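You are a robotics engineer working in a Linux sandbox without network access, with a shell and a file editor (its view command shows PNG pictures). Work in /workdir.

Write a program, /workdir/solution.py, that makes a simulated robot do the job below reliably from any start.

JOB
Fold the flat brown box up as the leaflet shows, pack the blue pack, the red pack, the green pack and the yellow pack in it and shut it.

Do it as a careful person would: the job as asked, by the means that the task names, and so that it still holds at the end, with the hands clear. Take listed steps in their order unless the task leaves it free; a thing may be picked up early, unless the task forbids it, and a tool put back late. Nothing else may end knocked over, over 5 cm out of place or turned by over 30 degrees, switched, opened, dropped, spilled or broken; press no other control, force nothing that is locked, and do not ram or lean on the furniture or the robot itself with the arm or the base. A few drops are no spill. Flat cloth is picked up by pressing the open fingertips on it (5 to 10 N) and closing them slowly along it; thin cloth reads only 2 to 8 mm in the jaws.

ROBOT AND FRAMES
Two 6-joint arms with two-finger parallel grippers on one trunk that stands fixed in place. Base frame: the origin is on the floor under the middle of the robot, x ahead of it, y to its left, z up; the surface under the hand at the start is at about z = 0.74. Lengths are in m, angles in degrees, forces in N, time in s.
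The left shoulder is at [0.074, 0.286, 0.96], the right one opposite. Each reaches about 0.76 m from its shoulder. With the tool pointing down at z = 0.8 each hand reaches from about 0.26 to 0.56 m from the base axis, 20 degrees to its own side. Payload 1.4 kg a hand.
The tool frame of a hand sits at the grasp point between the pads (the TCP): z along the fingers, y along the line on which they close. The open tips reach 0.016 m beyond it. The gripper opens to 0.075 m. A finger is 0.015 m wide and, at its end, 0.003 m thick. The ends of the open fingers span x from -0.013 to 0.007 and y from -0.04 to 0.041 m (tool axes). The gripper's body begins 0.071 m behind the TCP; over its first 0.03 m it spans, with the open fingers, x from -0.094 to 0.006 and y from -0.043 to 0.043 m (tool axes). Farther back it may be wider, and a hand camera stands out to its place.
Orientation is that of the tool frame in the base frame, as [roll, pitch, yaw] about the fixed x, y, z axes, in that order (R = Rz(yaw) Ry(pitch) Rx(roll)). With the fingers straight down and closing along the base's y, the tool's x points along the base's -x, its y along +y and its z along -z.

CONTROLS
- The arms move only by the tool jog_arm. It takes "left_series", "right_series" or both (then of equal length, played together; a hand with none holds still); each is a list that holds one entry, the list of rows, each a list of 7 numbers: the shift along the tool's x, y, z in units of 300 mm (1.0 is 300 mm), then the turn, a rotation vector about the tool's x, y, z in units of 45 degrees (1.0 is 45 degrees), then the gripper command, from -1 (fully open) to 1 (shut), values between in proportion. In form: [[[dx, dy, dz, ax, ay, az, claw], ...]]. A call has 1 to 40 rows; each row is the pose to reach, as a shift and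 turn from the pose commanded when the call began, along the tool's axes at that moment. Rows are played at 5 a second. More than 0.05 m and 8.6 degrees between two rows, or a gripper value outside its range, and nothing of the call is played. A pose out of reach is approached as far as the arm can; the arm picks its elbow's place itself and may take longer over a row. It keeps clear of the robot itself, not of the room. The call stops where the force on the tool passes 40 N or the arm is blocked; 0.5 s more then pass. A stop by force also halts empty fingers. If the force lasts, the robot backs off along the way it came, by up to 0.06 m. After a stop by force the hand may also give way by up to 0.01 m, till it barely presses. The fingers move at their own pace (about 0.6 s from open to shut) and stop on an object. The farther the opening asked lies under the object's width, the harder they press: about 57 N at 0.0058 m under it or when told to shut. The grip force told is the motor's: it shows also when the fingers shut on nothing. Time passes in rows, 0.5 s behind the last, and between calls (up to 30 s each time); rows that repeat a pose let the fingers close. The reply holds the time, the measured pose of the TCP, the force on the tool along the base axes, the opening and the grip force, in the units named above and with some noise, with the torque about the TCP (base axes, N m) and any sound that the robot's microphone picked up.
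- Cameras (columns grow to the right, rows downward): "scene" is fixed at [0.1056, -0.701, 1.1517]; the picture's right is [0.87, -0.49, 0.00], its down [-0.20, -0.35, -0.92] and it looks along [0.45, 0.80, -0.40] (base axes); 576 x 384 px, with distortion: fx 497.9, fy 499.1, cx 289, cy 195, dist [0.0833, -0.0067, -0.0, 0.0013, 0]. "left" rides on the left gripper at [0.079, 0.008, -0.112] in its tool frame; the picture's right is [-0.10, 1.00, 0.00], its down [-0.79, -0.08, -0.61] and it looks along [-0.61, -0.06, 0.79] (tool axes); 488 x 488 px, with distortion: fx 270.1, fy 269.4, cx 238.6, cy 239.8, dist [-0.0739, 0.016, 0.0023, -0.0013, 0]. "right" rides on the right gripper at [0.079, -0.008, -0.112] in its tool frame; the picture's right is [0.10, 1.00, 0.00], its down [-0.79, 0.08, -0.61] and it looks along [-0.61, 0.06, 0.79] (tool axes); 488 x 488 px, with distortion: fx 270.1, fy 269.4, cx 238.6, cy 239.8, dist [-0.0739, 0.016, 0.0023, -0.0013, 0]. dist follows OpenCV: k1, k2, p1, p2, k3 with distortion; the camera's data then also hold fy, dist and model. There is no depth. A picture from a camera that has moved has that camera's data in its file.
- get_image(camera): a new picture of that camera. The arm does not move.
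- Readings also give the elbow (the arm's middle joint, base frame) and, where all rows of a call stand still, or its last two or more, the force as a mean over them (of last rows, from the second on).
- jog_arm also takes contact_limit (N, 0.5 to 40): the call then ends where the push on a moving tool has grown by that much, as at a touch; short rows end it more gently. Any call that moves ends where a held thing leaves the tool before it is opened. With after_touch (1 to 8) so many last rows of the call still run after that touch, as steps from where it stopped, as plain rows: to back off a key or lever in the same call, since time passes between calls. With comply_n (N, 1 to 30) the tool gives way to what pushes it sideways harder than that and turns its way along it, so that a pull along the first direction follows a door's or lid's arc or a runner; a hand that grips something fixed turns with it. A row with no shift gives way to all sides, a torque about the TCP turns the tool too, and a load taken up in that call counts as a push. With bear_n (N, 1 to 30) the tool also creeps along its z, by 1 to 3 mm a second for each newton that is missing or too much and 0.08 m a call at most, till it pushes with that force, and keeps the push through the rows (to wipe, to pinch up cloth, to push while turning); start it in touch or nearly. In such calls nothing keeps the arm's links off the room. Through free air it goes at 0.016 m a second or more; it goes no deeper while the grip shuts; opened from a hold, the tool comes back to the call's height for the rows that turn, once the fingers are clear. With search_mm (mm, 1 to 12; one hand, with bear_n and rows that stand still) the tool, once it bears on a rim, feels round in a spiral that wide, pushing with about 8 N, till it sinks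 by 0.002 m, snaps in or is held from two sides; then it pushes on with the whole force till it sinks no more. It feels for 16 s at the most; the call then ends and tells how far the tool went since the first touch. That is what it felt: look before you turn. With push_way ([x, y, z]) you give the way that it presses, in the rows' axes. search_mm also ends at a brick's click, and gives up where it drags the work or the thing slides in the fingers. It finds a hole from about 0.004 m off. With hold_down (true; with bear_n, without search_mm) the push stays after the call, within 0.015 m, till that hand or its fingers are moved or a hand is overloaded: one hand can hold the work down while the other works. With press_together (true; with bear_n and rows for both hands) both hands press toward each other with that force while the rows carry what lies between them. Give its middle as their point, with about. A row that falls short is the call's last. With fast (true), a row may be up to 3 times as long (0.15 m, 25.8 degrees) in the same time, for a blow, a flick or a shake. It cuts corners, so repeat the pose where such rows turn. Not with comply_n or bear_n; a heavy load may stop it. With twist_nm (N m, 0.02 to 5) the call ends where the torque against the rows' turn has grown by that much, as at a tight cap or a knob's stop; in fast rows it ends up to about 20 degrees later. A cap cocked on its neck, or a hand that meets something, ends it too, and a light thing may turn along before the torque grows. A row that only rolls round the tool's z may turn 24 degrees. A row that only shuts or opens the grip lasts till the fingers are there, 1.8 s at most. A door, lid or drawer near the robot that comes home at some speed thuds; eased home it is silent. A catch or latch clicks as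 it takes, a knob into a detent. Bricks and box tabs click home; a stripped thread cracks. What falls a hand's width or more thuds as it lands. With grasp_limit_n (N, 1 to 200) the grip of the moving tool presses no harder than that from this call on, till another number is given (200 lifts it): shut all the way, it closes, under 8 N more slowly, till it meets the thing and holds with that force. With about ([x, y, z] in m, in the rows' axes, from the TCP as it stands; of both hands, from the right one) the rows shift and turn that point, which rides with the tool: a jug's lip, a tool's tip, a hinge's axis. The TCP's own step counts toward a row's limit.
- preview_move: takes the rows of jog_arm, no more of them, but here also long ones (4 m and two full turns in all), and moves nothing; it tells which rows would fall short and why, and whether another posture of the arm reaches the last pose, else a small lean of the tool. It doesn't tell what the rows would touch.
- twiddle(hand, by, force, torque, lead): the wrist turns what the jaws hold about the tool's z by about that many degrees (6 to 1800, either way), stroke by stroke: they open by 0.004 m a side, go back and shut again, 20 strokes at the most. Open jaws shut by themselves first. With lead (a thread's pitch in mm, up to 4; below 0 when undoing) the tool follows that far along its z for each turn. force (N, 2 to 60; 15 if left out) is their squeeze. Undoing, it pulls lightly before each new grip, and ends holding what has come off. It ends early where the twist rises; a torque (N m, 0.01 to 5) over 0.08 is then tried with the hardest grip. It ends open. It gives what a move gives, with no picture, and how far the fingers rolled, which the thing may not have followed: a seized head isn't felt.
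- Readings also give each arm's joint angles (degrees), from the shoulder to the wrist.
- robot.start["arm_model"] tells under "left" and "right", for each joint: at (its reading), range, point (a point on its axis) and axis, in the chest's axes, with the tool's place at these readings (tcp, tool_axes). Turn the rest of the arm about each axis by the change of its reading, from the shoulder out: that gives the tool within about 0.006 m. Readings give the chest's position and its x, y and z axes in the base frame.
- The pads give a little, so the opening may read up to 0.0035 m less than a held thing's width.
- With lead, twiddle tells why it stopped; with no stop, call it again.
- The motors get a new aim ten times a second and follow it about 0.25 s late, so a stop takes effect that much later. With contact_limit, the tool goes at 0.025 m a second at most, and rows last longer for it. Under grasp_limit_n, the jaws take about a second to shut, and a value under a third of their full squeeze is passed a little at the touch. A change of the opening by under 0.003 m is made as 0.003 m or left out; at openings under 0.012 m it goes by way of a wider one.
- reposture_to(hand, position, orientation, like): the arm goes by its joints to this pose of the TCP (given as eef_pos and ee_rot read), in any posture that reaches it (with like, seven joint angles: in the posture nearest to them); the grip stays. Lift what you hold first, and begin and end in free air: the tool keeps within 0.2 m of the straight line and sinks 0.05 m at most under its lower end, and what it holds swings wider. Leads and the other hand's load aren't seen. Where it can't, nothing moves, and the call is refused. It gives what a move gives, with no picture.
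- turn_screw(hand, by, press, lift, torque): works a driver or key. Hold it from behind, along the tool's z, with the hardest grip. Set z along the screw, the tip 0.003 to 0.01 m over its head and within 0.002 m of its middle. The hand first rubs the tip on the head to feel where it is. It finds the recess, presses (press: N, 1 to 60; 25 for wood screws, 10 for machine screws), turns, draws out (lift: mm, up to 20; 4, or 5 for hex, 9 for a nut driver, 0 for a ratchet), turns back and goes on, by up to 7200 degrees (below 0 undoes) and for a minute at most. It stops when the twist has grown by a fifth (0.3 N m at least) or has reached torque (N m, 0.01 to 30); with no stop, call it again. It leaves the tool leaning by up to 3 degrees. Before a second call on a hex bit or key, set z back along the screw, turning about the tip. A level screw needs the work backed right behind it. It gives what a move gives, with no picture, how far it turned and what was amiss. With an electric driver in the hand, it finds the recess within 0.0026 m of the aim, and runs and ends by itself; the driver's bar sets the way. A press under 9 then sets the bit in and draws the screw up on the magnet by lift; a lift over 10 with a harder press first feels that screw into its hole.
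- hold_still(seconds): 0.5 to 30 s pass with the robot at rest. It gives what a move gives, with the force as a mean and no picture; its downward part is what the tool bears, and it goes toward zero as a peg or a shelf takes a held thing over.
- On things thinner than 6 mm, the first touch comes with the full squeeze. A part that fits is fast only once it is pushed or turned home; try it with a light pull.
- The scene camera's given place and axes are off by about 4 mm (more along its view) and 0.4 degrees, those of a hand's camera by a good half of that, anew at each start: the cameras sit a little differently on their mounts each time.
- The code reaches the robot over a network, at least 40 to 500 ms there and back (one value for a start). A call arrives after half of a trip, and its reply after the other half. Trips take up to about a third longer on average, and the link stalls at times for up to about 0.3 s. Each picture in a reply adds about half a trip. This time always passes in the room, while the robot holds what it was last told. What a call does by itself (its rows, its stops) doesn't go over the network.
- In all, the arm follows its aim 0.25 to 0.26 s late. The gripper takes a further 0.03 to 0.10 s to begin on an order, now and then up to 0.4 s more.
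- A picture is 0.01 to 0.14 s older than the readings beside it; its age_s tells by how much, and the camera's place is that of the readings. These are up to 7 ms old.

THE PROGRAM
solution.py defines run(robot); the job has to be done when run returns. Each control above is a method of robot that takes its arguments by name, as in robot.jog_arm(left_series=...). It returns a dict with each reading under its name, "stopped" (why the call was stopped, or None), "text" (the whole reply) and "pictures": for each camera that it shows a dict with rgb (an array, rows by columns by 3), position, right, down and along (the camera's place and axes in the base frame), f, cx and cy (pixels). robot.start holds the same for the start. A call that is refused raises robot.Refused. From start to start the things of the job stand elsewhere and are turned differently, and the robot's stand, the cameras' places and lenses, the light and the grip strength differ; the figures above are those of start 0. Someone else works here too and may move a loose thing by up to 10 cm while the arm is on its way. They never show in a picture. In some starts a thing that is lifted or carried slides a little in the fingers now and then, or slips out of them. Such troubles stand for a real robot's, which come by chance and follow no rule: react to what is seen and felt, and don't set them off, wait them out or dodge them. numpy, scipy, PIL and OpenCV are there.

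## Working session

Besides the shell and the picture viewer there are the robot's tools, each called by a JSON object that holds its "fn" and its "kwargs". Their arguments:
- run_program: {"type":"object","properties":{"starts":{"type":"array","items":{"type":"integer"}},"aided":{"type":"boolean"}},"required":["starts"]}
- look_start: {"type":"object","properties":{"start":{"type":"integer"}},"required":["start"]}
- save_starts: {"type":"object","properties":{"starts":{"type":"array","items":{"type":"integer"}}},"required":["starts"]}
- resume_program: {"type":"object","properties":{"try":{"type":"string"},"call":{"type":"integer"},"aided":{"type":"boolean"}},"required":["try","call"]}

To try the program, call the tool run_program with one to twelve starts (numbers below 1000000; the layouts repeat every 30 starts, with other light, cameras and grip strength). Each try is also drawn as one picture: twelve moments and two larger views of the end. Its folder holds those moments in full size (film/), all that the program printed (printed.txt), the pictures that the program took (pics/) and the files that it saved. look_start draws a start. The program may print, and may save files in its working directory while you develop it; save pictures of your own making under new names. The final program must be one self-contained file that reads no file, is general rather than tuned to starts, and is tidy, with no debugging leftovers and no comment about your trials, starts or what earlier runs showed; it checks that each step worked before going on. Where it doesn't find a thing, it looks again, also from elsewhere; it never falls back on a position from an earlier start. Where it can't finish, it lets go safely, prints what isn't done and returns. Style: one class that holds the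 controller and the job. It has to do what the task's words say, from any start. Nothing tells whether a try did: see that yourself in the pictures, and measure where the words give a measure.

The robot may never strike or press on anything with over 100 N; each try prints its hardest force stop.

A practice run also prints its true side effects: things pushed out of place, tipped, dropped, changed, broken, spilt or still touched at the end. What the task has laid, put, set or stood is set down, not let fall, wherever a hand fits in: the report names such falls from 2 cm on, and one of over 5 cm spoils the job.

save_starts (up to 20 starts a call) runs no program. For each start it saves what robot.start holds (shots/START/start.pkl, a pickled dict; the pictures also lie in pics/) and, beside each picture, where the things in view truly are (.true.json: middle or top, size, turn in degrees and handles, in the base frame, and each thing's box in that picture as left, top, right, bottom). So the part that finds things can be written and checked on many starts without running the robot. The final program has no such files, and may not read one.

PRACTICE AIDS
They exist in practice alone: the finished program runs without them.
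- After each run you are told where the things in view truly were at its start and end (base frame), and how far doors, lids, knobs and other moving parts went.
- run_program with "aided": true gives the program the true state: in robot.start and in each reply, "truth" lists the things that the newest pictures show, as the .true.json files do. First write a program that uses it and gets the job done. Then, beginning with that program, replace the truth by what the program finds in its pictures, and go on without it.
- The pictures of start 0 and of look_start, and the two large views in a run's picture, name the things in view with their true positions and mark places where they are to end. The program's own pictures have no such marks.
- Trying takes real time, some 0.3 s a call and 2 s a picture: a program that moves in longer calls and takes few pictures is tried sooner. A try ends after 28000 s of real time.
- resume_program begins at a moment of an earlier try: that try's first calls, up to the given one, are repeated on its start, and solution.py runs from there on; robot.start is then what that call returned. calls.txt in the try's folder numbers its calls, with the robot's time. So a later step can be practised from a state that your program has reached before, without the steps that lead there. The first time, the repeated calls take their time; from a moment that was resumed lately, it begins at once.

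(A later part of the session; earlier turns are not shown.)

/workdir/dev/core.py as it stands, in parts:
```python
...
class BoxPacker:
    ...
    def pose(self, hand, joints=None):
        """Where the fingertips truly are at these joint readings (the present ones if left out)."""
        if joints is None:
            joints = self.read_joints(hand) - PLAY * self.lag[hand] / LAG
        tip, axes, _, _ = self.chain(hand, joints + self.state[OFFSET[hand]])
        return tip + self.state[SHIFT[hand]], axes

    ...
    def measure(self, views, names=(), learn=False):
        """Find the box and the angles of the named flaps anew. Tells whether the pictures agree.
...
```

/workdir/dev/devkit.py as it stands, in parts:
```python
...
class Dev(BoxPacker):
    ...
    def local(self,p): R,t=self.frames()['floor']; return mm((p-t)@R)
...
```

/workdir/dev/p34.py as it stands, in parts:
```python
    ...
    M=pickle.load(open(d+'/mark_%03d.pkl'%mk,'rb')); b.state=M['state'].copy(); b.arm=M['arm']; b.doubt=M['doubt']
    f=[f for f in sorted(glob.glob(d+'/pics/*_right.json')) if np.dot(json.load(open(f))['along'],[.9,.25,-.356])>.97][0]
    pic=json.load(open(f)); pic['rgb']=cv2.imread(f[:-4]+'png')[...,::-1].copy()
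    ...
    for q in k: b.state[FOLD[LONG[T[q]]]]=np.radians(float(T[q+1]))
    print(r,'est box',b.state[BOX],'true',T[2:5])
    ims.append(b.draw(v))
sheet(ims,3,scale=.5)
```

View /workdir/v/a.png

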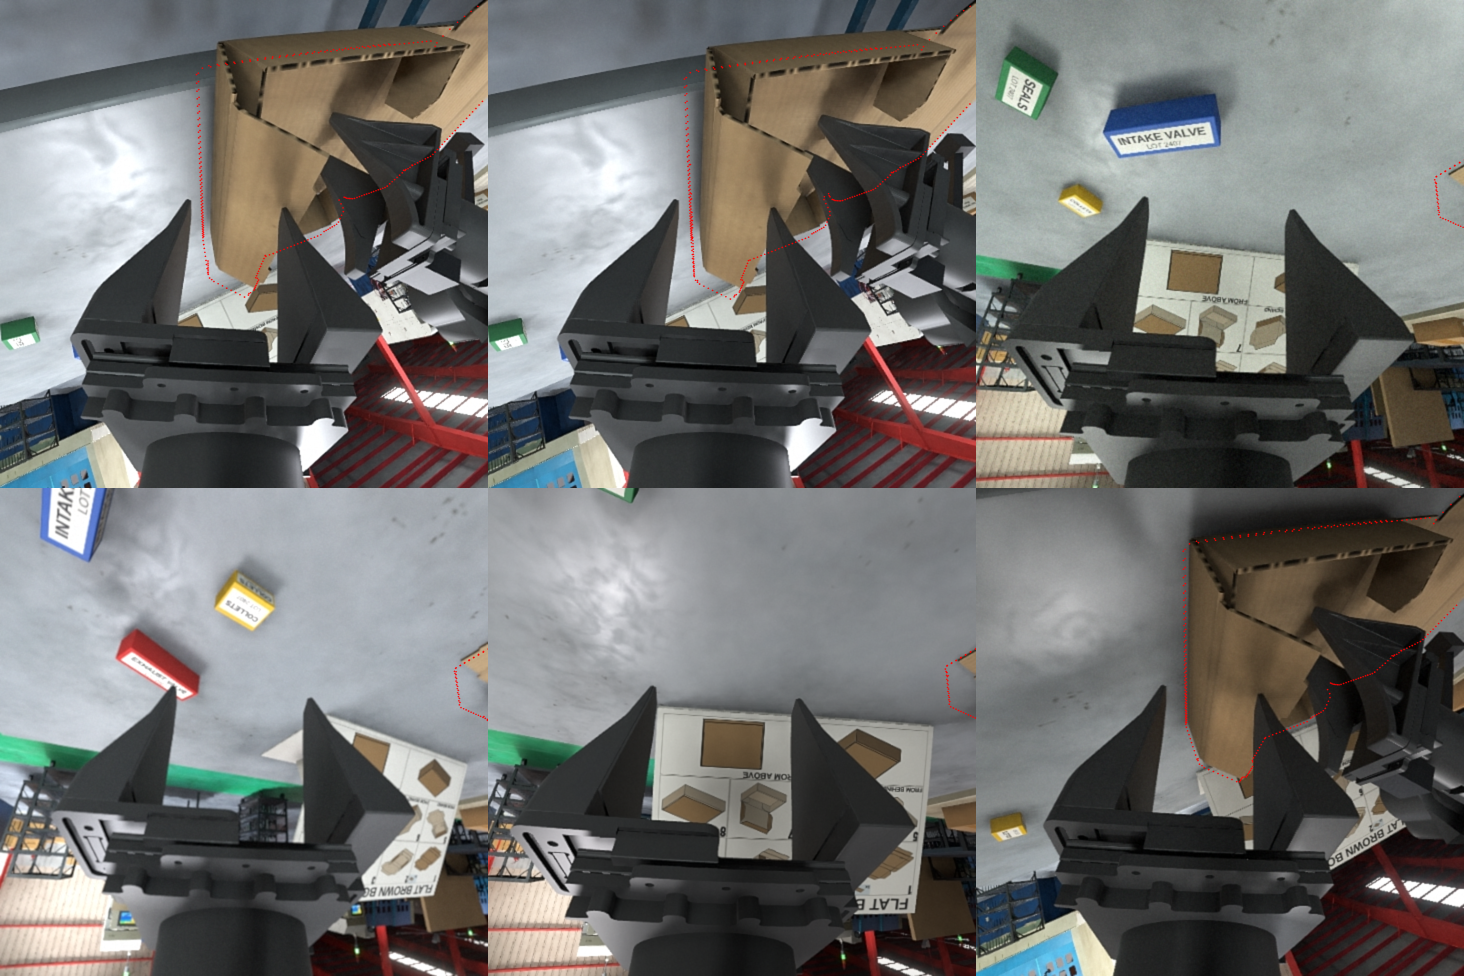

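```bash
cd /workdir/dev; python3 - <<'E'
s=open('p34.py').read()
s=s.replace("[.9,.25,-.356])>.97]","[.9,.25,-.356])>.97 and json.load(open(f))['position'][1]>0 and json.load(open(f))['position'][2]<.92]")
s=s.replace("    print(r,'est box',b.state[BOX],'true',T[2:5])\n","""    b.bent=set(M['bent'])|{'front wall','inner wall','wall top'}
    p0=b.local(b.pose('right',j)[0])
    b.doubt=b.doubt.copy()
    for part,sp in ((OFFSET,.008),(SHIFT,.003)): b.doubt[part['right'],part['right']]+=np.eye(part['right'].stop-part['right'].start)*sp**2
    ok=b.measure([v],learn=True)
    print(r,ok,b.shares,'tip',p0,'->',b.local(b.pose('right',j)[0]),'diff',b.local(b.pose('right',j)[0])-p0)
""")
open('p34.py','w').write(s)
E
python3 p34.py 085_start26,084_start26,085_start9,085_start3,084_start54,085_start22,085_start13,085_start18,084_start36,084_start40,084_start44,084_start49
```

```text
085_start26 True [0.95] tip [-48.7 -78.3  68. ] -> [-37.2 -88.9  68.6] diff [ 11.5 -10.6   0.6]
084_start26 True [0.96] tip [-50.7 -78.   67.5] -> [-39.6 -89.5  68.2] diff [ 11.1 -11.5   0.7]
085_start9 True [0.94] tip [-47.9 -79.3  66.8] -> [-48.  -79.5  67.6] diff [-0.1 -0.2  0.8]
085_start3 True [0.85] tip [-47.7 -80.9  66.1] -> [-45.5 -79.5  66.8] diff [2.2 1.4 0.7]
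084_start54 True [0.87] tip [-46.8 -82.   65.5] -> [-45.5 -85.7  66.5] diff [ 1.3 -3.7  1. ]
085_start22 True [0.87] tip [-48.2 -82.5  63.4] -> [-46.7 -85.3  64.9] diff [ 1.5 -2.8  1.5]
085_start13 True [0.94] tip [-48.  -81.4  65.2] -> [-45.2 -82.1  65.7] diff [ 2.8 -0.7  0.5]
085_start18 True [0.96] tip [-48.7 -78.5  65.5] -> [-48.1 -79.6  67.3] diff [ 0.6 -1.1  1.8]
084_start36 True [0.76] tip [-48.6 -77.8  66. ] -> [-48.3 -76.9  68.2] diff [0.3 0.9 2.2]
084_start40 True [0.9] tip [-47.3 -82.7  64.1] -> [-51.4 -85.   65.8] diff [-4.1 -2.3  1.7]
084_start44 True [0.92] tip [-48.4 -80.   65.8] -> [-47.8 -80.2  67. ] diff [ 0.6 -0.2  1.2]
084_start49 True [0.91] tip [-46.6 -82.6  64. ] -> [-44.7 -85.6  64.1] diff [ 1.9 -3.   0.1]
```

```bash
cd /workdir; ls; wc -l dev/core.py; sed -n 1,420p dev/core.py
```

```text
cn
dev
mk
mk2
o
pics
runs
s
shots
solution.py
start0
t
v
1639 dev/core.py
"""Fold a flat mailer box, put four packs in it and shut its lid."""
import re
from contextlib import suppress
from functools import partial
from itertools import product

import cv2
import numpy as np
from scipy.ndimage import map_coordinates
from scipy.optimize import least_squares
from scipy.spatial.transform import Rotation

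HANDS = ('left', 'right')
TABLE = 0.74
CARD = 0.003
X, Y, Z = np.eye(3)

# The arm: its six moving joints, their stiffness (N m / rad), friction lag and play.
JOINTS = [0, 1, 3, 4, 5, 6]
STIFFNESS = np.array([80, 80, 80, 10, 10, 10.])
LAG = np.radians([.3, 1.1, .95, .7, .72, .65])
PLAY = np.radians([.17, .07, .07, .06, .07, .09])
TIP = 0.016
WIDE = 0.075


def mirrored(half):
    return half + [(-x, y) for x, y in reversed(half)]


# The blank, in mm: x across it, y towards the lid, the origin under the floor's middle.
# name: (panel it hangs on, way it points from its crease, the crease's distance, outline)
PANELS = {
    'floor': (None, None, None, mirrored([(96.5, -74), (96.5, 74)])),
    'front wall': ('floor', -Y, 74, mirrored([(96.5, -119), (96.5, -74)])),
    'wall top': ('front wall', -Y, 119, mirrored([(96, -126), (96, -119)])),
    'inner wall': ('wall top', -Y, 126, mirrored([(90.6, -167.3), (93.5, -126)])),
    'back wall': ('floor', Y, 74, mirrored([(96.5, 74), (96.5, 119)])),
    'lid': ('back wall', Y, 119, mirrored([(92, 119), (92, 257)])),
    'lid flap': ('lid', Y, 257, mirrored([(87, 257), (75.7, 293.6)])),
}
for _side, _sign in (('left', -1), ('right', 1)):
    for _name, _parent, _way, _crease, _outline in (
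            ('side', 'floor', _sign * X, 96.5,
             [(96.5, -70.7), (141.3, -70.7), (141.3, 70.7), (96.5, 70.7)]),
            ('front ear', _side + ' side', -Y, 70.7,
             [(99.5, -70.7), (99.5, -128), (129.5, -128), (139.3, -108.3), (139.3, -70.7)]),
            ('back ear', _side + ' side', Y, 70.7,
             [(99.5, 70.7), (139.3, 70.7), (139.3, 103.4), (129.5, 123.3), (99.5, 123.3)]),
            ('lid wing', 'lid', _sign * X, 92,
             [(92, 125), (102, 129), (111, 137), (120, 149), (128.8, 166), (128.8, 236), (92, 250.5)])):
        PANELS[_side + ' ' + _name] = (
            _parent, _way, _crease, [(_sign * x, y) for x, y in _outline][::_sign])
TABS = [[(a, -170.3), (b, -170.3), (b, -167), (a, -167)] for a, b in ((37, 70), (-70, -37))]
FLAPS = list(PANELS)[1:]
SIDES = ('left side', 'right side')
WINGS = ('left lid wing', 'right lid wing')
BACK_EARS = ('left back ear', 'right back ear')
FRONT_EARS = ('left front ear', 'right front ear')

# For flaps that are creased on the table: the crease's distance (mm), the flap's length (m), and
# places along the crease (mm).
CREASES = {'lid flap': (257, .0366, (0, -30, 30)), 'inner wall': (122.5, .045, (-22,))}
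for _side in HANDS:
    CREASES[_side + ' side'] = 96.5, .0448, (0, -25, 25, -50, 50)
    CREASES[_side + ' lid wing'] = 92, .0368, (200, 185, 215)

# An ear's sweeps: where one fingertip may stand and the path of the other (mm outwards and
# endwards on the floor, and the degrees by which the hand leans back so that its tip leads).
FIRST_SWEEP = ((41, 108),), ((115, 115, 2), (97, 116, 8), (82, 114, 14), (69, 105, 14), (60, 90, 14))
SECOND_SWEEP = ((29, 62), (26, 74), (26, 86)), (
    (84, 112, 8), (66, 99, 12), (58, 82, 14), (59, 66, 14), (65, 53, 14), (73, 45, 14), (84, 41, 14))

# The path of the fingertip that curls the inner wall in: mm outwards from the front crease and up,
# the hand's tilt, its opening and its push inwards.
CURL = ((-21, 68, 26, .05, 1), (-24, 59, 24, .048, .5), (-25, 49, 20, .044, 0), (-24, 39, 15, .036, -1),
        (-22, 31, 9, .028, -1), (-15, 24, 4, .02, -1))

# name: (size in m, range of hue in degrees, saturation at its rim and within, place in the box in mm)
PACKS = {'blue': ((.096, .031, .031), (205, 240), (.14, .25), (30, -21)),
         'red': ((.096, .028, .028), (-15, 17), (.16, .25), (30, 29)),
         'green': ((.042, .032, .020), (70, 175), (.065, .14), (-55, -21)),
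         'yellow': ((.042, .032, .018), (38, 58), (.16, .44), (-55, 29))}
CORNERS = np.array(list(product((-.5, .5), (-.5, .5), (0, 1))))
PACK_RIM = np.array(list(product(np.linspace(-.5, .5, 7), (-.5, 0, .5), (0,))))

# What is estimated from the pictures, as places in one vector.
MOUNT = {'scene': slice(0, 6), 'left': slice(6, 12), 'right': slice(12, 18)}
OFFSET = {'left': slice(18, 24), 'right': slice(24, 30)}
SHIFT = {'left': slice(30, 33), 'right': slice(33, 36)}
BOX = slice(36, 39)
FOLD = {name: 39 + i for i, name in enumerate(FLAPS)}
SIZE = 39 + len(FLAPS)


class Trouble(Exception):
    """A step can't be done as planned."""


def give_up(reason):
    raise Trouble(reason)


def sin(degrees):
    return np.sin(np.radians(degrees))


def cos(degrees):
    return np.cos(np.radians(degrees))


def unit(v):
    return v / np.linalg.norm(v, axis=-1, keepdims=True)


def rotation(vector):
    return cv2.Rodrigues(np.asarray(vector, float))[0]


def turn(axis, degrees):
    return rotation(axis * np.radians(degrees))


def rotation_vector(matrix):
    return Rotation.from_matrix(matrix).as_rotvec()


def tool_axes(along, across):
    """The tool's axes for fingers that point along one way and close along another."""
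    z = unit(along)
    y = unit(across - z * (across @ z))
    return np.c_[np.cross(y, z), y, z]


def project(picture, eye, points):
    """Pixels at which a camera with the pose eye sees points."""
    seen = (points - eye[0]) @ eye[1]
    flat = np.clip(seen[..., :2] / np.maximum(seen[..., 2:], .005), -2, 2)
    x, y = flat[..., 0], flat[..., 1]
    k1, k2, p1, p2, _ = picture['dist']
    r2 = np.minimum(x * x + y * y, 3)
    gain = 1 + k1 * r2 + k2 * r2 * r2
    return np.stack([picture['f'] * (x * gain + 2 * p1 * x * y + p2 * (r2 + 2 * x * x)) + picture['cx'],
                     picture['fy'] * (y * gain + p1 * (r2 + 2 * y * y) + 2 * p2 * x * y) + picture['cy']], -1)


def sample(image, pixels, outside=0.):
    return map_coordinates(image, [pixels[..., 1], pixels[..., 0]], order=1, cval=outside)


def rim_points(outline, spacing=.005):
    """Points along an outline given in mm, with the outward normal at each."""
    corners = np.c_[np.array(outline) / 1000, np.full(len(outline), CARD / 2)]
    points, normals = [], []
    for a, b in zip(corners, np.roll(corners, -1, 0)):
        count = max(1, round(np.linalg.norm(b - a) / spacing))
        points += [a + (b - a) * (i + .5) / count for i in range(count)]
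        normals += [np.cross(unit(b - a), Z)] * count
    return np.array(points), np.array(normals)


def hand_shape(opening):
    """Points on the underside of a hand, in tool axes from its fingertips."""
    fingers = [(x, side * (opening / 2 + .002 + up / 5), -up)
               for up in np.arange(0, .06, .012) for x in (.006, -.006 - up) for side in (1, -1)]
    return np.array(fingers + list(product((-.094, -.05, .006), (-.043, 0, .043), (-.08,)))
                    + list(product((.06, .1), (-.02, .02), (-.115, -.14))))


RIMS = [(name, *rim_points(panel[3])) for name, panel in PANELS.items()]
RIMS += [('inner wall', *rim_points(tab)) for tab in TABS]
FINE_RIMS = {name: rim_points(panel[3], .001) for name, panel in PANELS.items()}


class BoxPacker:
    def __init__(self, robot):
        self.robot = robot
        self.reading = robot.start
        chest = np.array(robot.start['chest position'])
        self.arm, self.sent, self.aim, self.joints, self.lag = {}, {}, {}, {}, {}
        for hand in HANDS:
            model = robot.start['arm_model'][hand]
            axes = Rotation.from_matrix(np.array(model['tool_axes']).T).as_matrix()
            self.arm[hand] = dict(
                zero=np.radians(model['at'])[JOINTS], range=np.radians(model['range'])[JOINTS],
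                points=np.array(model['point'])[JOINTS] + chest, axes=unit(np.array(model['axis'])[JOINTS]),
                tip=np.array(model['tcp']) + chest + TIP * axes[:, 2], tool=axes)
        self.state = np.zeros(SIZE)
        spread = np.zeros(BOX.start)
        spread[MOUNT['scene']] = [.004, .004, .007, .008, .008, .008]
        for hand in HANDS:
            spread[MOUNT[hand]] = [.0025] * 3 + [.005] * 3
            spread[OFFSET[hand]] = [.015, .02, .02, .045, .03, .03]
            spread[SHIFT[hand]] = [.012, .006, .006]
            self.joints[hand] = self.read_joints(hand)
            self.lag[hand] = np.zeros(6)
            self.sent[hand] = self.joints[hand]
            self.aim[hand] = (WIDE, np.zeros(6))
        self.doubt = np.diag(spread ** 2)
        self.adrift, self.bent = set(), set()
        self.packs, self.stowed = {}, set()
        self.clicks, self.station, self.flat_station, self.table_edge = 0, None, None, None

    def call(self, control, **arguments):
        try:
            reply = getattr(self.robot, control)(**arguments)
        except self.robot.Refused as refusal:
            raise Trouble(str(refusal)) from refusal
        self.clicks += sum(line.count('click') for line in reply['text'].split('\n') if line.startswith('heard'))
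        if 'left_eef_pos' in reply:
            self.reading = reply
        return reply

    # ---------------------------------------------------------------- kinematics

    def chain(self, hand, joints):
        """Fingertip place, tool axes, Jacobian and joint places of the ideal arm."""
        arm = self.arm[hand]
        spin, move, points, axes = np.eye(3), np.zeros(3), [], []
        for point, axis, angle in zip(arm['points'], arm['axes'], joints - arm['zero']):
            points.append(spin @ point + move)
            axes.append(spin @ axis)
            spin = spin @ rotation(axis * angle)
            move = points[-1] - spin @ point
        tip, points, axes = spin @ arm['tip'] + move, np.array(points), np.array(axes)
        return tip, spin @ arm['tool'], np.r_[np.cross(axes, tip - points).T, axes.T], points

    def solve(self, hand, tip, axes, joints):
        """Joint angles of the ideal arm for a pose, or None where it is out of reach."""
        weight = np.array([1, 1, 1, .2, .2, .2])
        for _ in range(25):
            place, tool, jacobian, _ = self.chain(hand, joints)
            error = np.r_[tip - place, rotation_vector(axes @ tool.T)] * weight
            if np.abs(error).max() < 2e-5:
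                return joints
            jacobian = jacobian * weight[:, None]
            step = np.linalg.solve(jacobian.T @ jacobian + 1e-5 * np.eye(6), jacobian.T @ error)
            joints = joints + step * min(1, .5 / np.abs(step).max())
        return None

    def read_joints(self, hand):
        axes = Rotation.from_euler('xyz', self.reading[hand + '_ee_rot'], degrees=True).as_matrix()
        rough = np.radians(self.reading[hand + '_joint angles'])[JOINTS]
        fine = self.solve(hand, np.array(self.reading[hand + '_eef_pos']) + TIP * axes[:, 2], axes, rough)
        return rough if fine is None else fine

    def pose(self, hand, joints=None):
        """Where the fingertips truly are at these joint readings (the present ones if left out)."""
        if joints is None:
            joints = self.read_joints(hand) - PLAY * self.lag[hand] / LAG
        tip, axes, _, _ = self.chain(hand, joints + self.state[OFFSET[hand]])
        return tip + self.state[SHIFT[hand]], axes

    def posture(self, hand, tip, axes, near=None, margin=0.):
        """Joint readings at which the fingertips truly take a pose, or None."""
        offset, limits = self.state[OFFSET[hand]], self.arm[hand]['range']
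        if near is None:
            away = tip - .18 * axes[:, 2] - self.arm[hand]['points'][0]
            near = np.r_[-np.arctan2(away[1], away[0]), np.radians([40, 90, 45, 90, 0])]
            tool = self.chain(hand, near + offset)[1]
            left_over = rotation_vector(tool.T @ axes)
            near[5] = -2 * np.arctan2(*Rotation.from_rotvec(left_over).as_quat()[2:]) * (
                self.arm[hand]['axes'][5] @ -self.arm[hand]['tool'][:, 2])
        joints = self.solve(hand, tip - self.state[SHIFT[hand]], axes, near + offset)
        if joints is None:
            return None
        joints = (joints - offset + np.pi) % (2 * np.pi) - np.pi
        return joints if min(np.minimum(joints - limits[:, 0], limits[:, 1] - joints)) > margin else None

    def reach(self, hand, tip, axes, near=None):
        """Joint readings for a pose; at the end of its reach the hand leans out a little."""
        away = unit((tip - self.arm[hand]['points'][0]) * [1, 1, 0])
        for lean in range(13):
            joints = self.posture(hand, tip, turn(np.cross(away, Z), lean) @ axes, near, .03 if lean < 12 else -.1)
            if joints is not None:
                return joints
        raise Trouble('the %s hand does not reach %s' % (hand, tip.round(3)))

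    def opening(self, hand):
        return self.reading[hand + '_opening']

    def force(self, hand):
        return np.array(self.reading.get(hand + '_mean force', self.reading[hand + '_contact_force']))

    # ---------------------------------------------------------------- motion

    def plan(self, hand, ways, counts):
        """Joint readings, openings and loads along straight lines through waypoints.

        A waypoint is (tip, axes, opening, load); None keeps a part as it is. The load is the
        force that the hand is to exert, or that force with its torque about the fingertips.
        """
        joints, steps = self.joints[hand], []
        for (a, b), count in zip(zip(ways, ways[1:]), counts):
            swing = rotation_vector(a[1].T @ b[1])
            for part in np.arange(1, count + 1) / count:
                joints = self.reach(hand, a[0] + (b[0] - a[0]) * part, a[1] @ rotation(swing * part), joints)
                steps.append((joints, b[2], a[3] + (b[3] - a[3]) * part))
        return steps

    def move(self, left=None, right=None, step=.02, degrees=5, hold=0, **options):
        ways = {}
        for hand, given in zip(HANDS, (left, right)):
            if given is not None:
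                ways[hand] = [(*self.pose(hand, self.joints[hand]), *self.aim[hand])]
                for way in given if isinstance(given, list) else [given]:
                    way = [old if new is None else new for old, new in zip(ways[hand][-1], (*way, None, None, None))]
                    ways[hand].append((*way[:3], np.r_[way[3], 0, 0, 0][:6]))
        counts = np.ceil(np.max([[max(np.linalg.norm(b[0] - a[0]) / step, np.linalg.norm(b[3] - a[3]) / 4, .1,
                                      np.degrees(np.linalg.norm(rotation_vector(a[1].T @ b[1]))) / degrees)
                                  for a, b in zip(way, way[1:])] for way in ways.values()], 0)).astype(int)
        return self.play({hand: self.plan(hand, way, counts) for hand, way in ways.items()}, hold, **options)

    def lead(self, hand, joints, load):
        """By how much the joints have to be commanded further for the hand to exert a load."""
        return self.chain(hand, joints)[2].T @ load / STIFFNESS

    def play(self, steps, hold=0, carrying=False, **options):
        """Command the steps, each led by what friction and the load take away from it."""
        orders = [{} for _ in range(len(next(iter(steps.values()))) + hold)]
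        for hand, path in steps.items():
            limits = self.arm[hand]['range']
            for order, (joints, opening, load) in zip(orders, path + path[-1:] * hold):
                self.lag[hand] = np.clip(self.lag[hand] + 6 * (joints - self.joints[hand]), -LAG, LAG)
                self.joints[hand], self.aim[hand] = joints, (opening, load)
                lead = self.lag[hand] * (1 + PLAY / LAG) + self.lead(hand, joints, load)
                order[hand] = np.clip(joints + lead, limits[:, 0] + .01, limits[:, 1] - .01), opening
        pressing = {hand: (self.sent[hand], self.aim[hand][0]) for hand in HANDS if self.aim[hand][1].any()}
        while orders:
            done, reply = self.send(orders, options)
            orders = orders[done:]
            reason = reply['stopped'] or 'out of reach' in reply['text'] and 'out of reach'
            if reply['stopped']:
                self.sent = {hand: self.read_joints(hand) for hand in HANDS}
                orders = [{**pressing, **order} for order in orders]
            if reason and (carrying or 'left the tool' not in reason):
                for hand in HANDS:
                    self.joints[hand], self.lag[hand] = self.read_joints(hand), np.zeros(6)
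                    self.aim[hand] = self.aim[hand][0], np.zeros(6)
                self.adrift |= set() if reply['stopped'] else set(steps) | set(pressing)
                raise Trouble('a move was cut short: %s' % reason)
        for hand in steps:
            if not self.aim[hand][1].any():
                read = self.read_joints(hand)
                self.lag[hand] = np.clip(self.sent[hand] - read, -LAG, LAG)
                self.joints[hand] = read - PLAY * self.lag[hand] / LAG

    def row(self, hand, origin, joints, opening):
        """The row of a call that leads from the joints at its origin to others."""
        (start, axes), (place, tool) = self.grasp_point(hand, origin), self.grasp_point(hand, joints)
        return np.r_[(place - start) @ axes / .3, rotation_vector(axes.T @ tool) / (np.pi / 4),
                     np.clip(1 - 2 * opening / WIDE, -1, 1)].tolist()

    def send(self, orders, options):
        """Send as many of the orders as one call takes. Tells how many were played, with the reply."""
        origin, ends = dict(self.sent), [0]
        path = {hand: [] for hand in orders[0]}
        for order in orders:
            size = 1e-6
            for hand, (joints, _) in order.items():
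                a, b = self.grasp_point(hand, self.sent[hand]), self.grasp_point(hand, joints)
                size = max(size, np.linalg.norm(b[0] - a[0]) / .045,
                           np.linalg.norm(rotation_vector(a[1].T @ b[1])) / .138)
            parts = int(np.ceil(size / (2.5 if options.get('fast') else 1)))
            if ends[-1] + parts > 40:
                break
            ends.append(ends[-1] + parts)
            for hand, (joints, opening) in order.items():
                path[hand] += [(between, opening) for between in np.linspace(self.sent[hand], joints, parts + 1)[1:]]
                self.sent[hand] = joints
        reply = self.call('jog_arm', **options, **{
            hand + '_series': [[self.row(hand, origin[hand], *step) for step in path[hand]]] for hand in path})
        short = re.search(r'as far as the arm can: row (\d+)', reply['text'])
        if short:
            self.sent.update({hand: path[hand][int(short[1]) - 1][0] for hand in path})
        row = re.search(r'in row (\d+)', reply['stopped'] or '')
        return max(1, np.searchsorted(ends, int(row[1])) - 1) if row else len(ends) - 1, reply

    def allowed(self, hand, tip, axes, load):
        """Whether the robot would let a hand exert a load in a pose, with the other hand where it is."""
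        joints = self.posture(hand, tip, axes, margin=.03)
        if joints is None:
            return False
        row = self.row(hand, self.sent[hand], joints + self.lead(hand, joints, np.r_[load, 0, 0, 0]), self.aim[hand][0])
        return 'fall short' not in self.call('preview_move', **{hand + '_series': [[row]]})['text']

    def grasp_point(self, hand, joints):
        tip, axes, _, _ = self.chain(hand, joints)
        return tip - TIP * axes[:, 2], axes

    def await_fingers(self, hand):
        for _ in range(4):
            before = self.opening(hand)
            self.move(**{hand: (None,)}, hold=1)
            if abs(self.opening(hand) - before) < .0015:
                return

    def grip(self, hand, force):
        self.move(**{hand: (None, None, 0)}, hold=7, grasp_limit_n=force)
        self.await_fingers(hand)

    def settle(self, hand):
        """After a move that was cut short, give the hand a pose outright for the next moves to count from."""
        self.withdraw(hand)
        joints = self.read_joints(hand)
        self.call('reposture_to', hand=hand, position=list(self.reading[hand + '_eef_pos']),
                  orientation=list(self.reading[hand + '_ee_rot']), like=list(self.reading[hand + '_joint angles']))
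        self.sent[hand], self.joints[hand] = joints, self.read_joints(hand)
        self.lag[hand] = np.clip(joints - self.joints[hand], -LAG, LAG)
        self.adrift.remove(hand)

    def swing(self, hand, tip, axes, opening=None, hold=0):
        """Go to a pose through free air, by the joints."""
        if hand in self.adrift:
            self.settle(hand)
        goal, start = self.reach(hand, tip, axes), self.joints[hand]
        count = int(np.abs((goal - start) * [1.5, 1.5, 1.5, 1, 1, .5]).max() / .12) + 1
        opening = self.aim[hand][0] if opening is None else opening
        parts = np.arange(1, count + 1) / count
        self.play({hand: [(start + (goal - start) * part, opening, np.zeros(6)) for part in parts]},
```

```bash
cd /workdir; sed -n 420,760p dev/core.py
```

```text
        self.play({hand: [(start + (goal - start) * part, opening, np.zeros(6)) for part in parts]},
                  hold, fast=True)

    def withdraw(self, hand):
        """Let go of whatever the hand holds or presses on; draw it back along itself, if it can, and up."""
        for back in (.055, .007):
            tip, axes = self.pose(hand, self.joints[hand])
            if tip[2] < TABLE + .075 or self.aim[hand][1].any():
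                loose, end = min(self.opening(hand) + .015, WIDE), tip - axes[:, 2] * back
                with suppress(Trouble):
                    self.move(**{hand: [(tip - axes[:, 2] * .006, None, loose, np.zeros(3)), (None,), (None,), (end,),
                                        (end + Z * max(TABLE + .09 - end[2], 0),), (None, None, WIDE)]}, hold=2)

    def stand_back(self):
        """Get both hands clear of the work; one that the other is in the way of has a second go."""
        waiting = list(HANDS)
        for hand in HANDS * 2:
            if hand in waiting:
                self.withdraw(hand)
                if self.pose(hand)[0][2] > TABLE + .07 and self.attempt(self.park, hand):
                    waiting.remove(hand)

    def attempt(self, action, hand, *arguments):
        """Do an action; where it is cut short, get the hand clear. Tells whether it ran to its end."""
        try:
            action(hand, *arguments)
            return True
        except Trouble as trouble:
            self.note(trouble, 'trouble')
            self.withdraw(hand)
            return False

    # ---------------------------------------------------------------- the box as a model

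    def frames(self, state=None):
        """For each panel, the turn and shift that take it from the flat blank to where it is."""
        state = self.state if state is None else state
        x, y, yaw = state[BOX]
        frames = {'floor': (rotation(Z * yaw), np.array([x, y, TABLE]))}
        for name in FLAPS:
            parent, way, crease, _ = PANELS[name]
            pivot = way * crease / 1000 + Z * CARD / 2
            fold = rotation(np.cross(way, Z) * state[FOLD[name]])
            spin, move = frames[parent]
            frames[name] = (spin @ fold, spin @ (pivot - fold @ pivot) + move)
        return frames

    def at(self, x, y, z=0., panel='floor'):
        """The place of a point given in mm on a panel of the flat blank."""
        spin, move = self.frames()[panel]
        return spin @ np.array([x, y, z]) / 1000 + move

    def way(self, direction):
        return rotation(Z * self.state[BOX][2]) @ direction

    def fold(self, name):
        """A flap's angle in degrees; the inner wall's takes in the narrow wall top's."""
        return np.degrees(self.state[FOLD[name]] + (self.state[FOLD['wall top']] if name == 'inner wall' else 0))

    # ---------------------------------------------------------------- seeing

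    def view(self, camera, picture=None):
        """Take a picture and sort its pixels into card, dark things and the rest."""
        view = dict(picture or self.call('get_image', camera=camera)['pictures'][camera], camera=camera)
        if camera != 'scene':
            view['joints'] = self.read_joints(camera)
            view['play'] = PLAY * self.lag[camera] / LAG
        raw = view['rgb'].astype('f4')
        smooth = cv2.GaussianBlur(raw, (0, 0), 1)
        warmth = (smooth[..., 0] - smooth[..., 2]) / (smooth[..., 0] + smooth[..., 2] + 10)
        bright = smooth.max(2)
        grey = (np.ptp(smooth, axis=2) < .2 * bright) & (bright > np.percentile(bright, 55))
        balance = np.median(smooth[grey], 0) if grey.sum() > 500 else np.ones(3)
        view['colour'] = smooth * (balance.mean() / balance).astype('f4')
        red, green, blue = view['colour'].transpose(2, 0, 1)
        warmth = (red - blue) / (red + blue + 15)
        hue = (red - green) / np.maximum(red - blue, 1)
        card = (warmth > .11) & (warmth < .55) & (hue > .25) & (hue < .75)
        level = np.percentile(red[card], 70) if card.sum() > 200 else 150
        dark = ((bright < .36 * level) & (warmth < .2)).astype('u1')
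        dark = cv2.morphologyEx(dark, cv2.MORPH_OPEN, np.ones((5, 5), 'u1'))
        card &= dark == 0
        ratio = np.median(raw[card, 2] / np.maximum(raw[card, 0], 1)) if card.any() else .6
        view['bright'] = cv2.GaussianBlur(raw.mean(2), (0, 0), .7)
        view['card'], view['dark'] = card.astype('f4'), cv2.dilate(dark, np.ones((5, 5), 'u1')).astype('f4')
        view['greyness'] = cv2.GaussianBlur(raw[..., 2] - ratio * raw[..., 0], (0, 0), .7) / (level * (1 - ratio))
        return view

    def eye(self, view, state=None):
        """The true place and axes of the camera that took a picture."""
        state = self.state if state is None else state
        camera, place = view['camera'], np.array(view['position'])
        axes = Rotation.from_matrix(np.c_[view['right'], view['down'], view['along']]).as_matrix()
        if camera != 'scene':
            read = self.chain(camera, view['joints'])
            true = self.chain(camera, view['joints'] - view['play'] + state[OFFSET[camera]])
            spin = true[1] @ read[1].T
            place, axes = true[0] + spin @ (place - read[0]) + state[SHIFT[camera]], spin @ axes
        mount = state[MOUNT[camera]]
        return place + axes @ mount[:3], axes @ rotation(mount[3:])

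    def outline(self, view, eye, frames):
        """The box's shape in a picture, as a mask."""
        mask = np.zeros(view['card'].shape, 'u1')
        for name, points, _ in RIMS:
            spin, move = frames[name]
            for side in (-CARD / 2, CARD / 2):
                pixels = project(view, eye, (points + Z * side) @ spin.T + move)
                cv2.fillPoly(mask, [np.round(pixels * 8).astype('i4')], 1, shift=3)
        return mask

    def edges(self, view, eye, state):
        """Points of the box's outline in a picture.

        Gives their pixels, the outward normal at each, and how far each moves along it
        for a shift and turn of the camera and for a change of the box's own state.
        """
        frames = self.frames(state)
        names = np.concatenate([[name] * len(points) for name, points, _ in RIMS])
        points = np.vstack([points @ frames[name][0].T + frames[name][1] for name, points, _ in RIMS])
        outward = np.vstack([normals @ frames[name][0].T for name, _, normals in RIMS])
        up = np.vstack([np.tile(frames[name][0][:, 2], (len(normals), 1)) for name, _, normals in RIMS])
        pixels = project(view, eye, points)
        slope = np.stack([project(view, eye, points + axis * 1e-4) - pixels for axis in (X, Y, Z)], -1) * 1e4
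        along = np.einsum('nij,nj->ni', slope, np.cross(up, outward))
        normal = unit(along[:, ::-1] * [1, -1] + 1e-9)
        gradient = np.einsum('ni,nij->nj', normal, slope)
        sign = np.sign((gradient * outward).sum(1))[:, None]
        normal, gradient = normal * sign, gradient * sign
        points = points + up * np.sign((gradient * up).sum(1))[:, None] * CARD / 2
        pixels = project(view, eye, points)
        mask = self.outline(view, eye, frames)
        keep = (points - eye[0]) @ eye[1][:, 2] > .04
        for reach in (2.5, 5):
            keep &= sample(mask, pixels + normal * reach, 1) == 0
        names, points, pixels, normal, gradient = (a[keep] for a in (names, points, pixels, normal, gradient))
        own = np.zeros((len(points), SIZE))
        own[:, BOX] = np.c_[gradient[:, :2], np.cross(points - frames['floor'][1], gradient)[:, 2]]
        for name in FLAPS:
            moved, flap = names == name, name
            while flap != 'floor':
                parent, way, crease, _ = PANELS[flap]
                spin, move = frames[flap]
                pivot = spin @ (way * crease / 1000 + Z * CARD / 2) + move
                own[moved, FOLD[flap]] = np.cross(points[moved] - pivot, gradient[moved]) @ spin @ np.cross(way, Z)
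                flap = parent
        return pixels, normal, -np.c_[gradient, np.cross(points - eye[0], gradient)], own

    def twists(self, view):
        """How the camera of a picture shifts and turns with each part of the state."""
        place, axes = self.eye(view)
        twists = np.zeros((6, SIZE))
        for part in (MOUNT, OFFSET, SHIFT):
            for i in range(SIZE)[part.get(view['camera'], slice(0))]:
                other = self.eye(view, self.state + np.eye(SIZE)[i] * 1e-5)
                twists[:, i] = np.r_[other[0] - place, rotation_vector(other[1] @ axes.T)] * 1e5
        return twists

    def seek_edge(self, view, pixels, normal, reach):
        """How far along their normals the card's edge lies from these pixels, and where it was found."""
        offsets = np.arange(-reach - 1, reach + 1.1, .5)
        line = pixels[:, None] + offsets[:, None] * normal[:, None]
        level = sample(view['greyness'], line, np.nan)
        rise = np.nan_to_num(level[:, 2:] - level[:, :-2])
        line, offsets = line[:, 1:-1], offsets[1:-1]
        valid = sample(view['card'], line - 3 * normal[:, None]) * (1 - sample(view['dark'], line, 1))
        score = rise * valid / (1 + (offsets / reach) ** 2)
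        rows, best = np.arange(len(pixels)), score[:, 1:-1].argmax(1) + 1
        a, b, c = (rise[rows, best + i] for i in (-1, 0, 1))
        miss = offsets[best] + np.clip(.25 * (a - c) / np.minimum(a - 2 * b + c, -1e-6), -.5, .5)
        return miss, score[rows, best] > .05

    def fit(self, views, known, start):
        """Refine the state by the box's outline in pictures.

        The state's covariance is given, and each picture's camera is allowed a small error of its
        own. Gives the share of the outline that agrees in each, the new state and its covariance.
        """
        size = SIZE + 6 * len(views)
        doubt = np.diag(np.r_[np.zeros(SIZE), np.tile([.0007] * 3 + [.003] * 3, len(views))] ** 2)
        doubt[:SIZE, :SIZE] = known
        prior = np.pad(self.state, (0, size - SIZE))
        state = np.pad(start, (0, size - SIZE))
        twists = [np.c_[self.twists(view), np.eye(6, size - SIZE, 6 * i)] for i, view in enumerate(views)]
        for wide in (30, 20, 13, 8, 5, 3, 3):
            parts = []
            for i, view in enumerate(views):
                reach = max(3, wide * .4) if view['camera'] == 'scene' else wide
                (place, axes), own_error = self.eye(view, state), state[SIZE + 6 * i:]
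                pixels, normal, by_camera, own = self.edges(
                    view, (place + own_error[:3], rotation(own_error[3:6]) @ axes), state)
                noise = np.hypot(.7, .0007 * np.linalg.norm(by_camera[:, :3], axis=1)) * max(1, reach / 5)
                parts.append((by_camera @ twists[i] + np.pad(own, ((0, 0), (0, size - SIZE))),
                              *self.seek_edge(view, pixels, normal, reach), noise,
                              np.full(len(own), .4 + reach / 5), sample(view['dark'], pixels, 1) < .5,
                              np.full(len(own), i)))
            slopes, miss, found, noise, slack, visible, source = map(np.concatenate, zip(*parts))
            step = np.zeros(size)
            for _ in range(4):
                weighted = slopes.T * found / noise ** 2 / (1 + ((miss - slopes @ step) / slack) ** 2)
                after = np.linalg.solve(np.eye(size) + doubt @ weighted @ slopes, doubt)
                step = prior - state + after @ weighted @ (miss + slopes @ (state - prior))
            state = state + step
        agreed = found & (np.abs(miss - slopes @ step) < 1.3)
        shares = [agreed[source == i].sum() / max(visible[source == i].sum(), 40) for i in range(len(views))]
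        return shares, state[:SIZE], (after + after.T)[:SIZE, :SIZE] / 2

    def overlap(self, view, state):
        """How well the box's shape covers the card in a picture."""
        mask = self.outline(view, self.eye(view, state), self.frames(state))
        return (mask * (view['card'] - .5) * (1 - view['dark'])).sum()

    def flutes(self, view, eye, state, name):
        """How plainly the dashes of the card's flutes show where a flap's upward cut edges would be."""
        spin, move = self.frames(state)[name]
        points, normals = FINE_RIMS[name]
        points, normals = points @ spin.T + move, normals @ spin.T
        level = np.log(sample(view['bright'], project(view, eye, points), np.nan) + 10)
        change = np.abs(level - np.roll(level, 3))
        facing = (normals[:, 2] > .3) & ((unit(eye[0] - points) * normals).sum(1) > .15)
        return np.minimum(np.nan_to_num(change[facing]), .3).sum() / max(facing.sum(), 30)

    def measure_ear(self, view, name):
        """Find the angles of an ear and of its side by their cut edges, as seen from above."""
        side, eye, trial, scores = PANELS[name][0], self.eye(view), self.state.copy(), []
        for lean in np.radians(np.arange(55, 101, 1.5)):
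            trial[FOLD[side]] = lean
            plain = self.flutes(view, eye, trial, side)
            for angle in np.radians(np.arange(-45, 98, 2)):
                trial[FOLD[name]] = angle
                scores.append((plain + self.flutes(view, eye, trial, name), lean, angle))
        _, self.state[FOLD[side]], self.state[FOLD[name]] = max(scores)

    def measure(self, views, names=(), learn=False):
        """Find the box and the angles of the named flaps anew. Tells whether the pictures agree.

        With learn, they also correct what is known of the cameras and the arms.
        """
        ears, names = [name for name in names if 'ear' in name], [name for name in names if 'ear' not in name]
        spread = np.zeros(SIZE)
        spread[BOX] = .01, .01, .08
        for name in FLAPS:
            spread[FOLD[name]] = np.radians(10 if name in names else 3 if name in self.bent else 0)
        known, before = np.diag(spread ** 2), self.state.copy()
        if learn:
            known[:BOX.start, :BOX.start] = self.doubt
        found = before
        for _ in range(2):
            for name in names:
                trials = np.tile(found, (24, 1))
                trials[:, FOLD[name]] = np.radians(np.arange(-10, 110, 5))
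                found = max(trials, key=lambda trial: sum(self.overlap(view, trial) for view in views))
                self.state[FOLD[name]] = found[FOLD[name]]
            shares, found, after = self.fit(views, known, found)
        self.note(shares, 'shares')
        good = np.median([share for share, view in zip(shares, views) if view['camera'] != 'scene']) > .5
        found[BOX.stop:] = np.minimum(found[BOX.stop:], np.radians(105))
        self.state = found if good else before
        if good and learn:
            self.doubt = after[:BOX.start, :BOX.start]
        for name in ears * bool(good):
            self.measure_ear(views[0], name)
        return good

    def search(self, views, radius, turns):
        """Look for the box within a radius of where it was, by its shape as cast on the table."""
        cell, half = .005, 90
        ticks = np.arange(-half - int(radius / cell), half + int(radius / cell) + 1) * cell
        centre = self.at(0, 0)
        ground = centre + np.stack([*np.meshgrid(ticks, ticks), np.zeros((len(ticks),) * 2)], -1)
        sights = []
        for view in views:
            eye = self.eye(view)
            seen = sample((view['card'] - .5) * (1 - view['dark']), project(view, eye, ground))
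            sights.append((eye[0], (seen * ((ground - eye[0]) @ eye[1][:, 2] > .05)).astype('f4')))
        found = []
        for angle in turns:
            trial = self.state.copy()
            trial[BOX][2] += np.radians(angle)
            frames, score = self.frames(trial), 0
            for place, seen in sights:
                shape = np.zeros((2 * half + 1,) * 2, 'f4')
                for name, points, _ in RIMS:
                    rays = points @ frames[name][0].T + frames[name][1] - place
                    cast = place + rays * (TABLE + CARD - place[2]) / np.minimum(rays[:, 2:], -.02) - centre
                    cv2.fillPoly(shape, [np.round(cast[:, :2] / cell + half).astype('i4')], 1)
                score = score + cv2.matchTemplate(seen, shape, cv2.TM_CCORR)
            _, best, _, corner = cv2.minMaxLoc(score)
            trial[BOX][:2] += (np.array(corner) - int(radius / cell)) * cell
            found.append((best, trial))
        self.state = max(found, key=lambda entry: entry[0])[1]

    def sight_fingertips(self, hand, views):
        """Correct a hand camera's mount by where the open fingertips show in its pictures."""
        def expected(state):
            tip, axes = self.pose(hand, views[0]['joints'] - views[0]['play'])
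            tips = tip + np.array([[.006, -.0396, 0], [.006, .0396, 0]]) @ axes.T
            return project(views[0], self.eye(views[0], state), tips)

        grid, seen = np.mgrid[-24:24:.25, -24:24:.25][::-1].transpose(1, 2, 0), []
        for view in views:
            image, tips = cv2.GaussianBlur(view['rgb'].astype('f4').max(2), (0, 0), .6), []
            for guess in expected(self.state):
                patch = sample(image, guess + grid)
                light, dark = np.median(patch[:30]), np.percentile(patch[-20:], 10)
                parts = cv2.connectedComponents((patch < (light + dark) / 2).astype('u1'))[1]
                finger = parts == np.bincount(parts[-1], minlength=2)[1:].argmax() + 1
                top = finger.any(1).argmax()
                if top > 0 and light > 2 * dark:
                    tips.append(guess + [grid[top:top + 12][finger[top:top + 12], 0].mean(), grid[top, 0, 1]])
            if len(tips) == 2:
                seen.append(tips)
        if len(seen) > 2:
            slopes = np.zeros((4, BOX.start))
            for i in range(SIZE)[MOUNT[hand]]:
                slopes[:, i] = (expected(self.state + np.eye(SIZE)[i] * 1e-5) - expected(self.state)).ravel() * 1e5
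            gain = self.doubt @ slopes.T @ np.linalg.inv(slopes @ self.doubt @ slopes.T + .5 * np.eye(4))
            self.state[:BOX.start] += gain @ (np.median(seen, 0) - expected(self.state)).ravel()
            self.doubt -= gain @ slopes @ self.doubt

    def look(self, hand, target, distance=.26, rolls=(0, 40, -40, 80, -80)):
        """Bring a hand's camera over a point and take a picture."""
        away = unit((target - self.arm[hand]['points'][0]) * [1, 1, 0])
        frames = self.frames()
        top = max((points @ frames[name][0].T + frames[name][1])[:, 2].max() for name, points, _ in RIMS)
        top = TABLE + .186 if 'lid' in self.bent else min(top, TABLE + .186)
        distance = max(distance, (top + .155 - target[2]) / .93)
        for nearer, tilt, roll in product((0, .05, .1, .15), (0, 12, 24, 36), rolls):
            axes = turn(np.cross(away, Z), tilt) @ turn(Z, roll) @ tool_axes(-Z, np.cross(Z, away))
            tip = target - away * nearer - axes @ (distance * np.array([-.36, 0, .93]) + [.079, 0, -.128])
            if (tip[0] > .29 or tip[0] > .24 and abs(tip[1]) > .2) and self.posture(hand, tip, axes, margin=.06) is not None:
                self.swing(hand, tip, axes, WIDE, hold=2)
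                return self.view(hand)
        raise Trouble('the %s hand cannot look at %s' % (hand, target.round(3)))

    def park(self, hand):
        side = 1 if hand == 'left' else -1
        self.swing(hand, np.array([.33, .4 * side, .98]), tool_axes(-Z + .2 * X, Y), WIDE)

    def survey(self, hand, names=(), spot=None, distance=.3):
        """Measure the box from where the hand stands, or from above a spot; failing that, from further off."""
```

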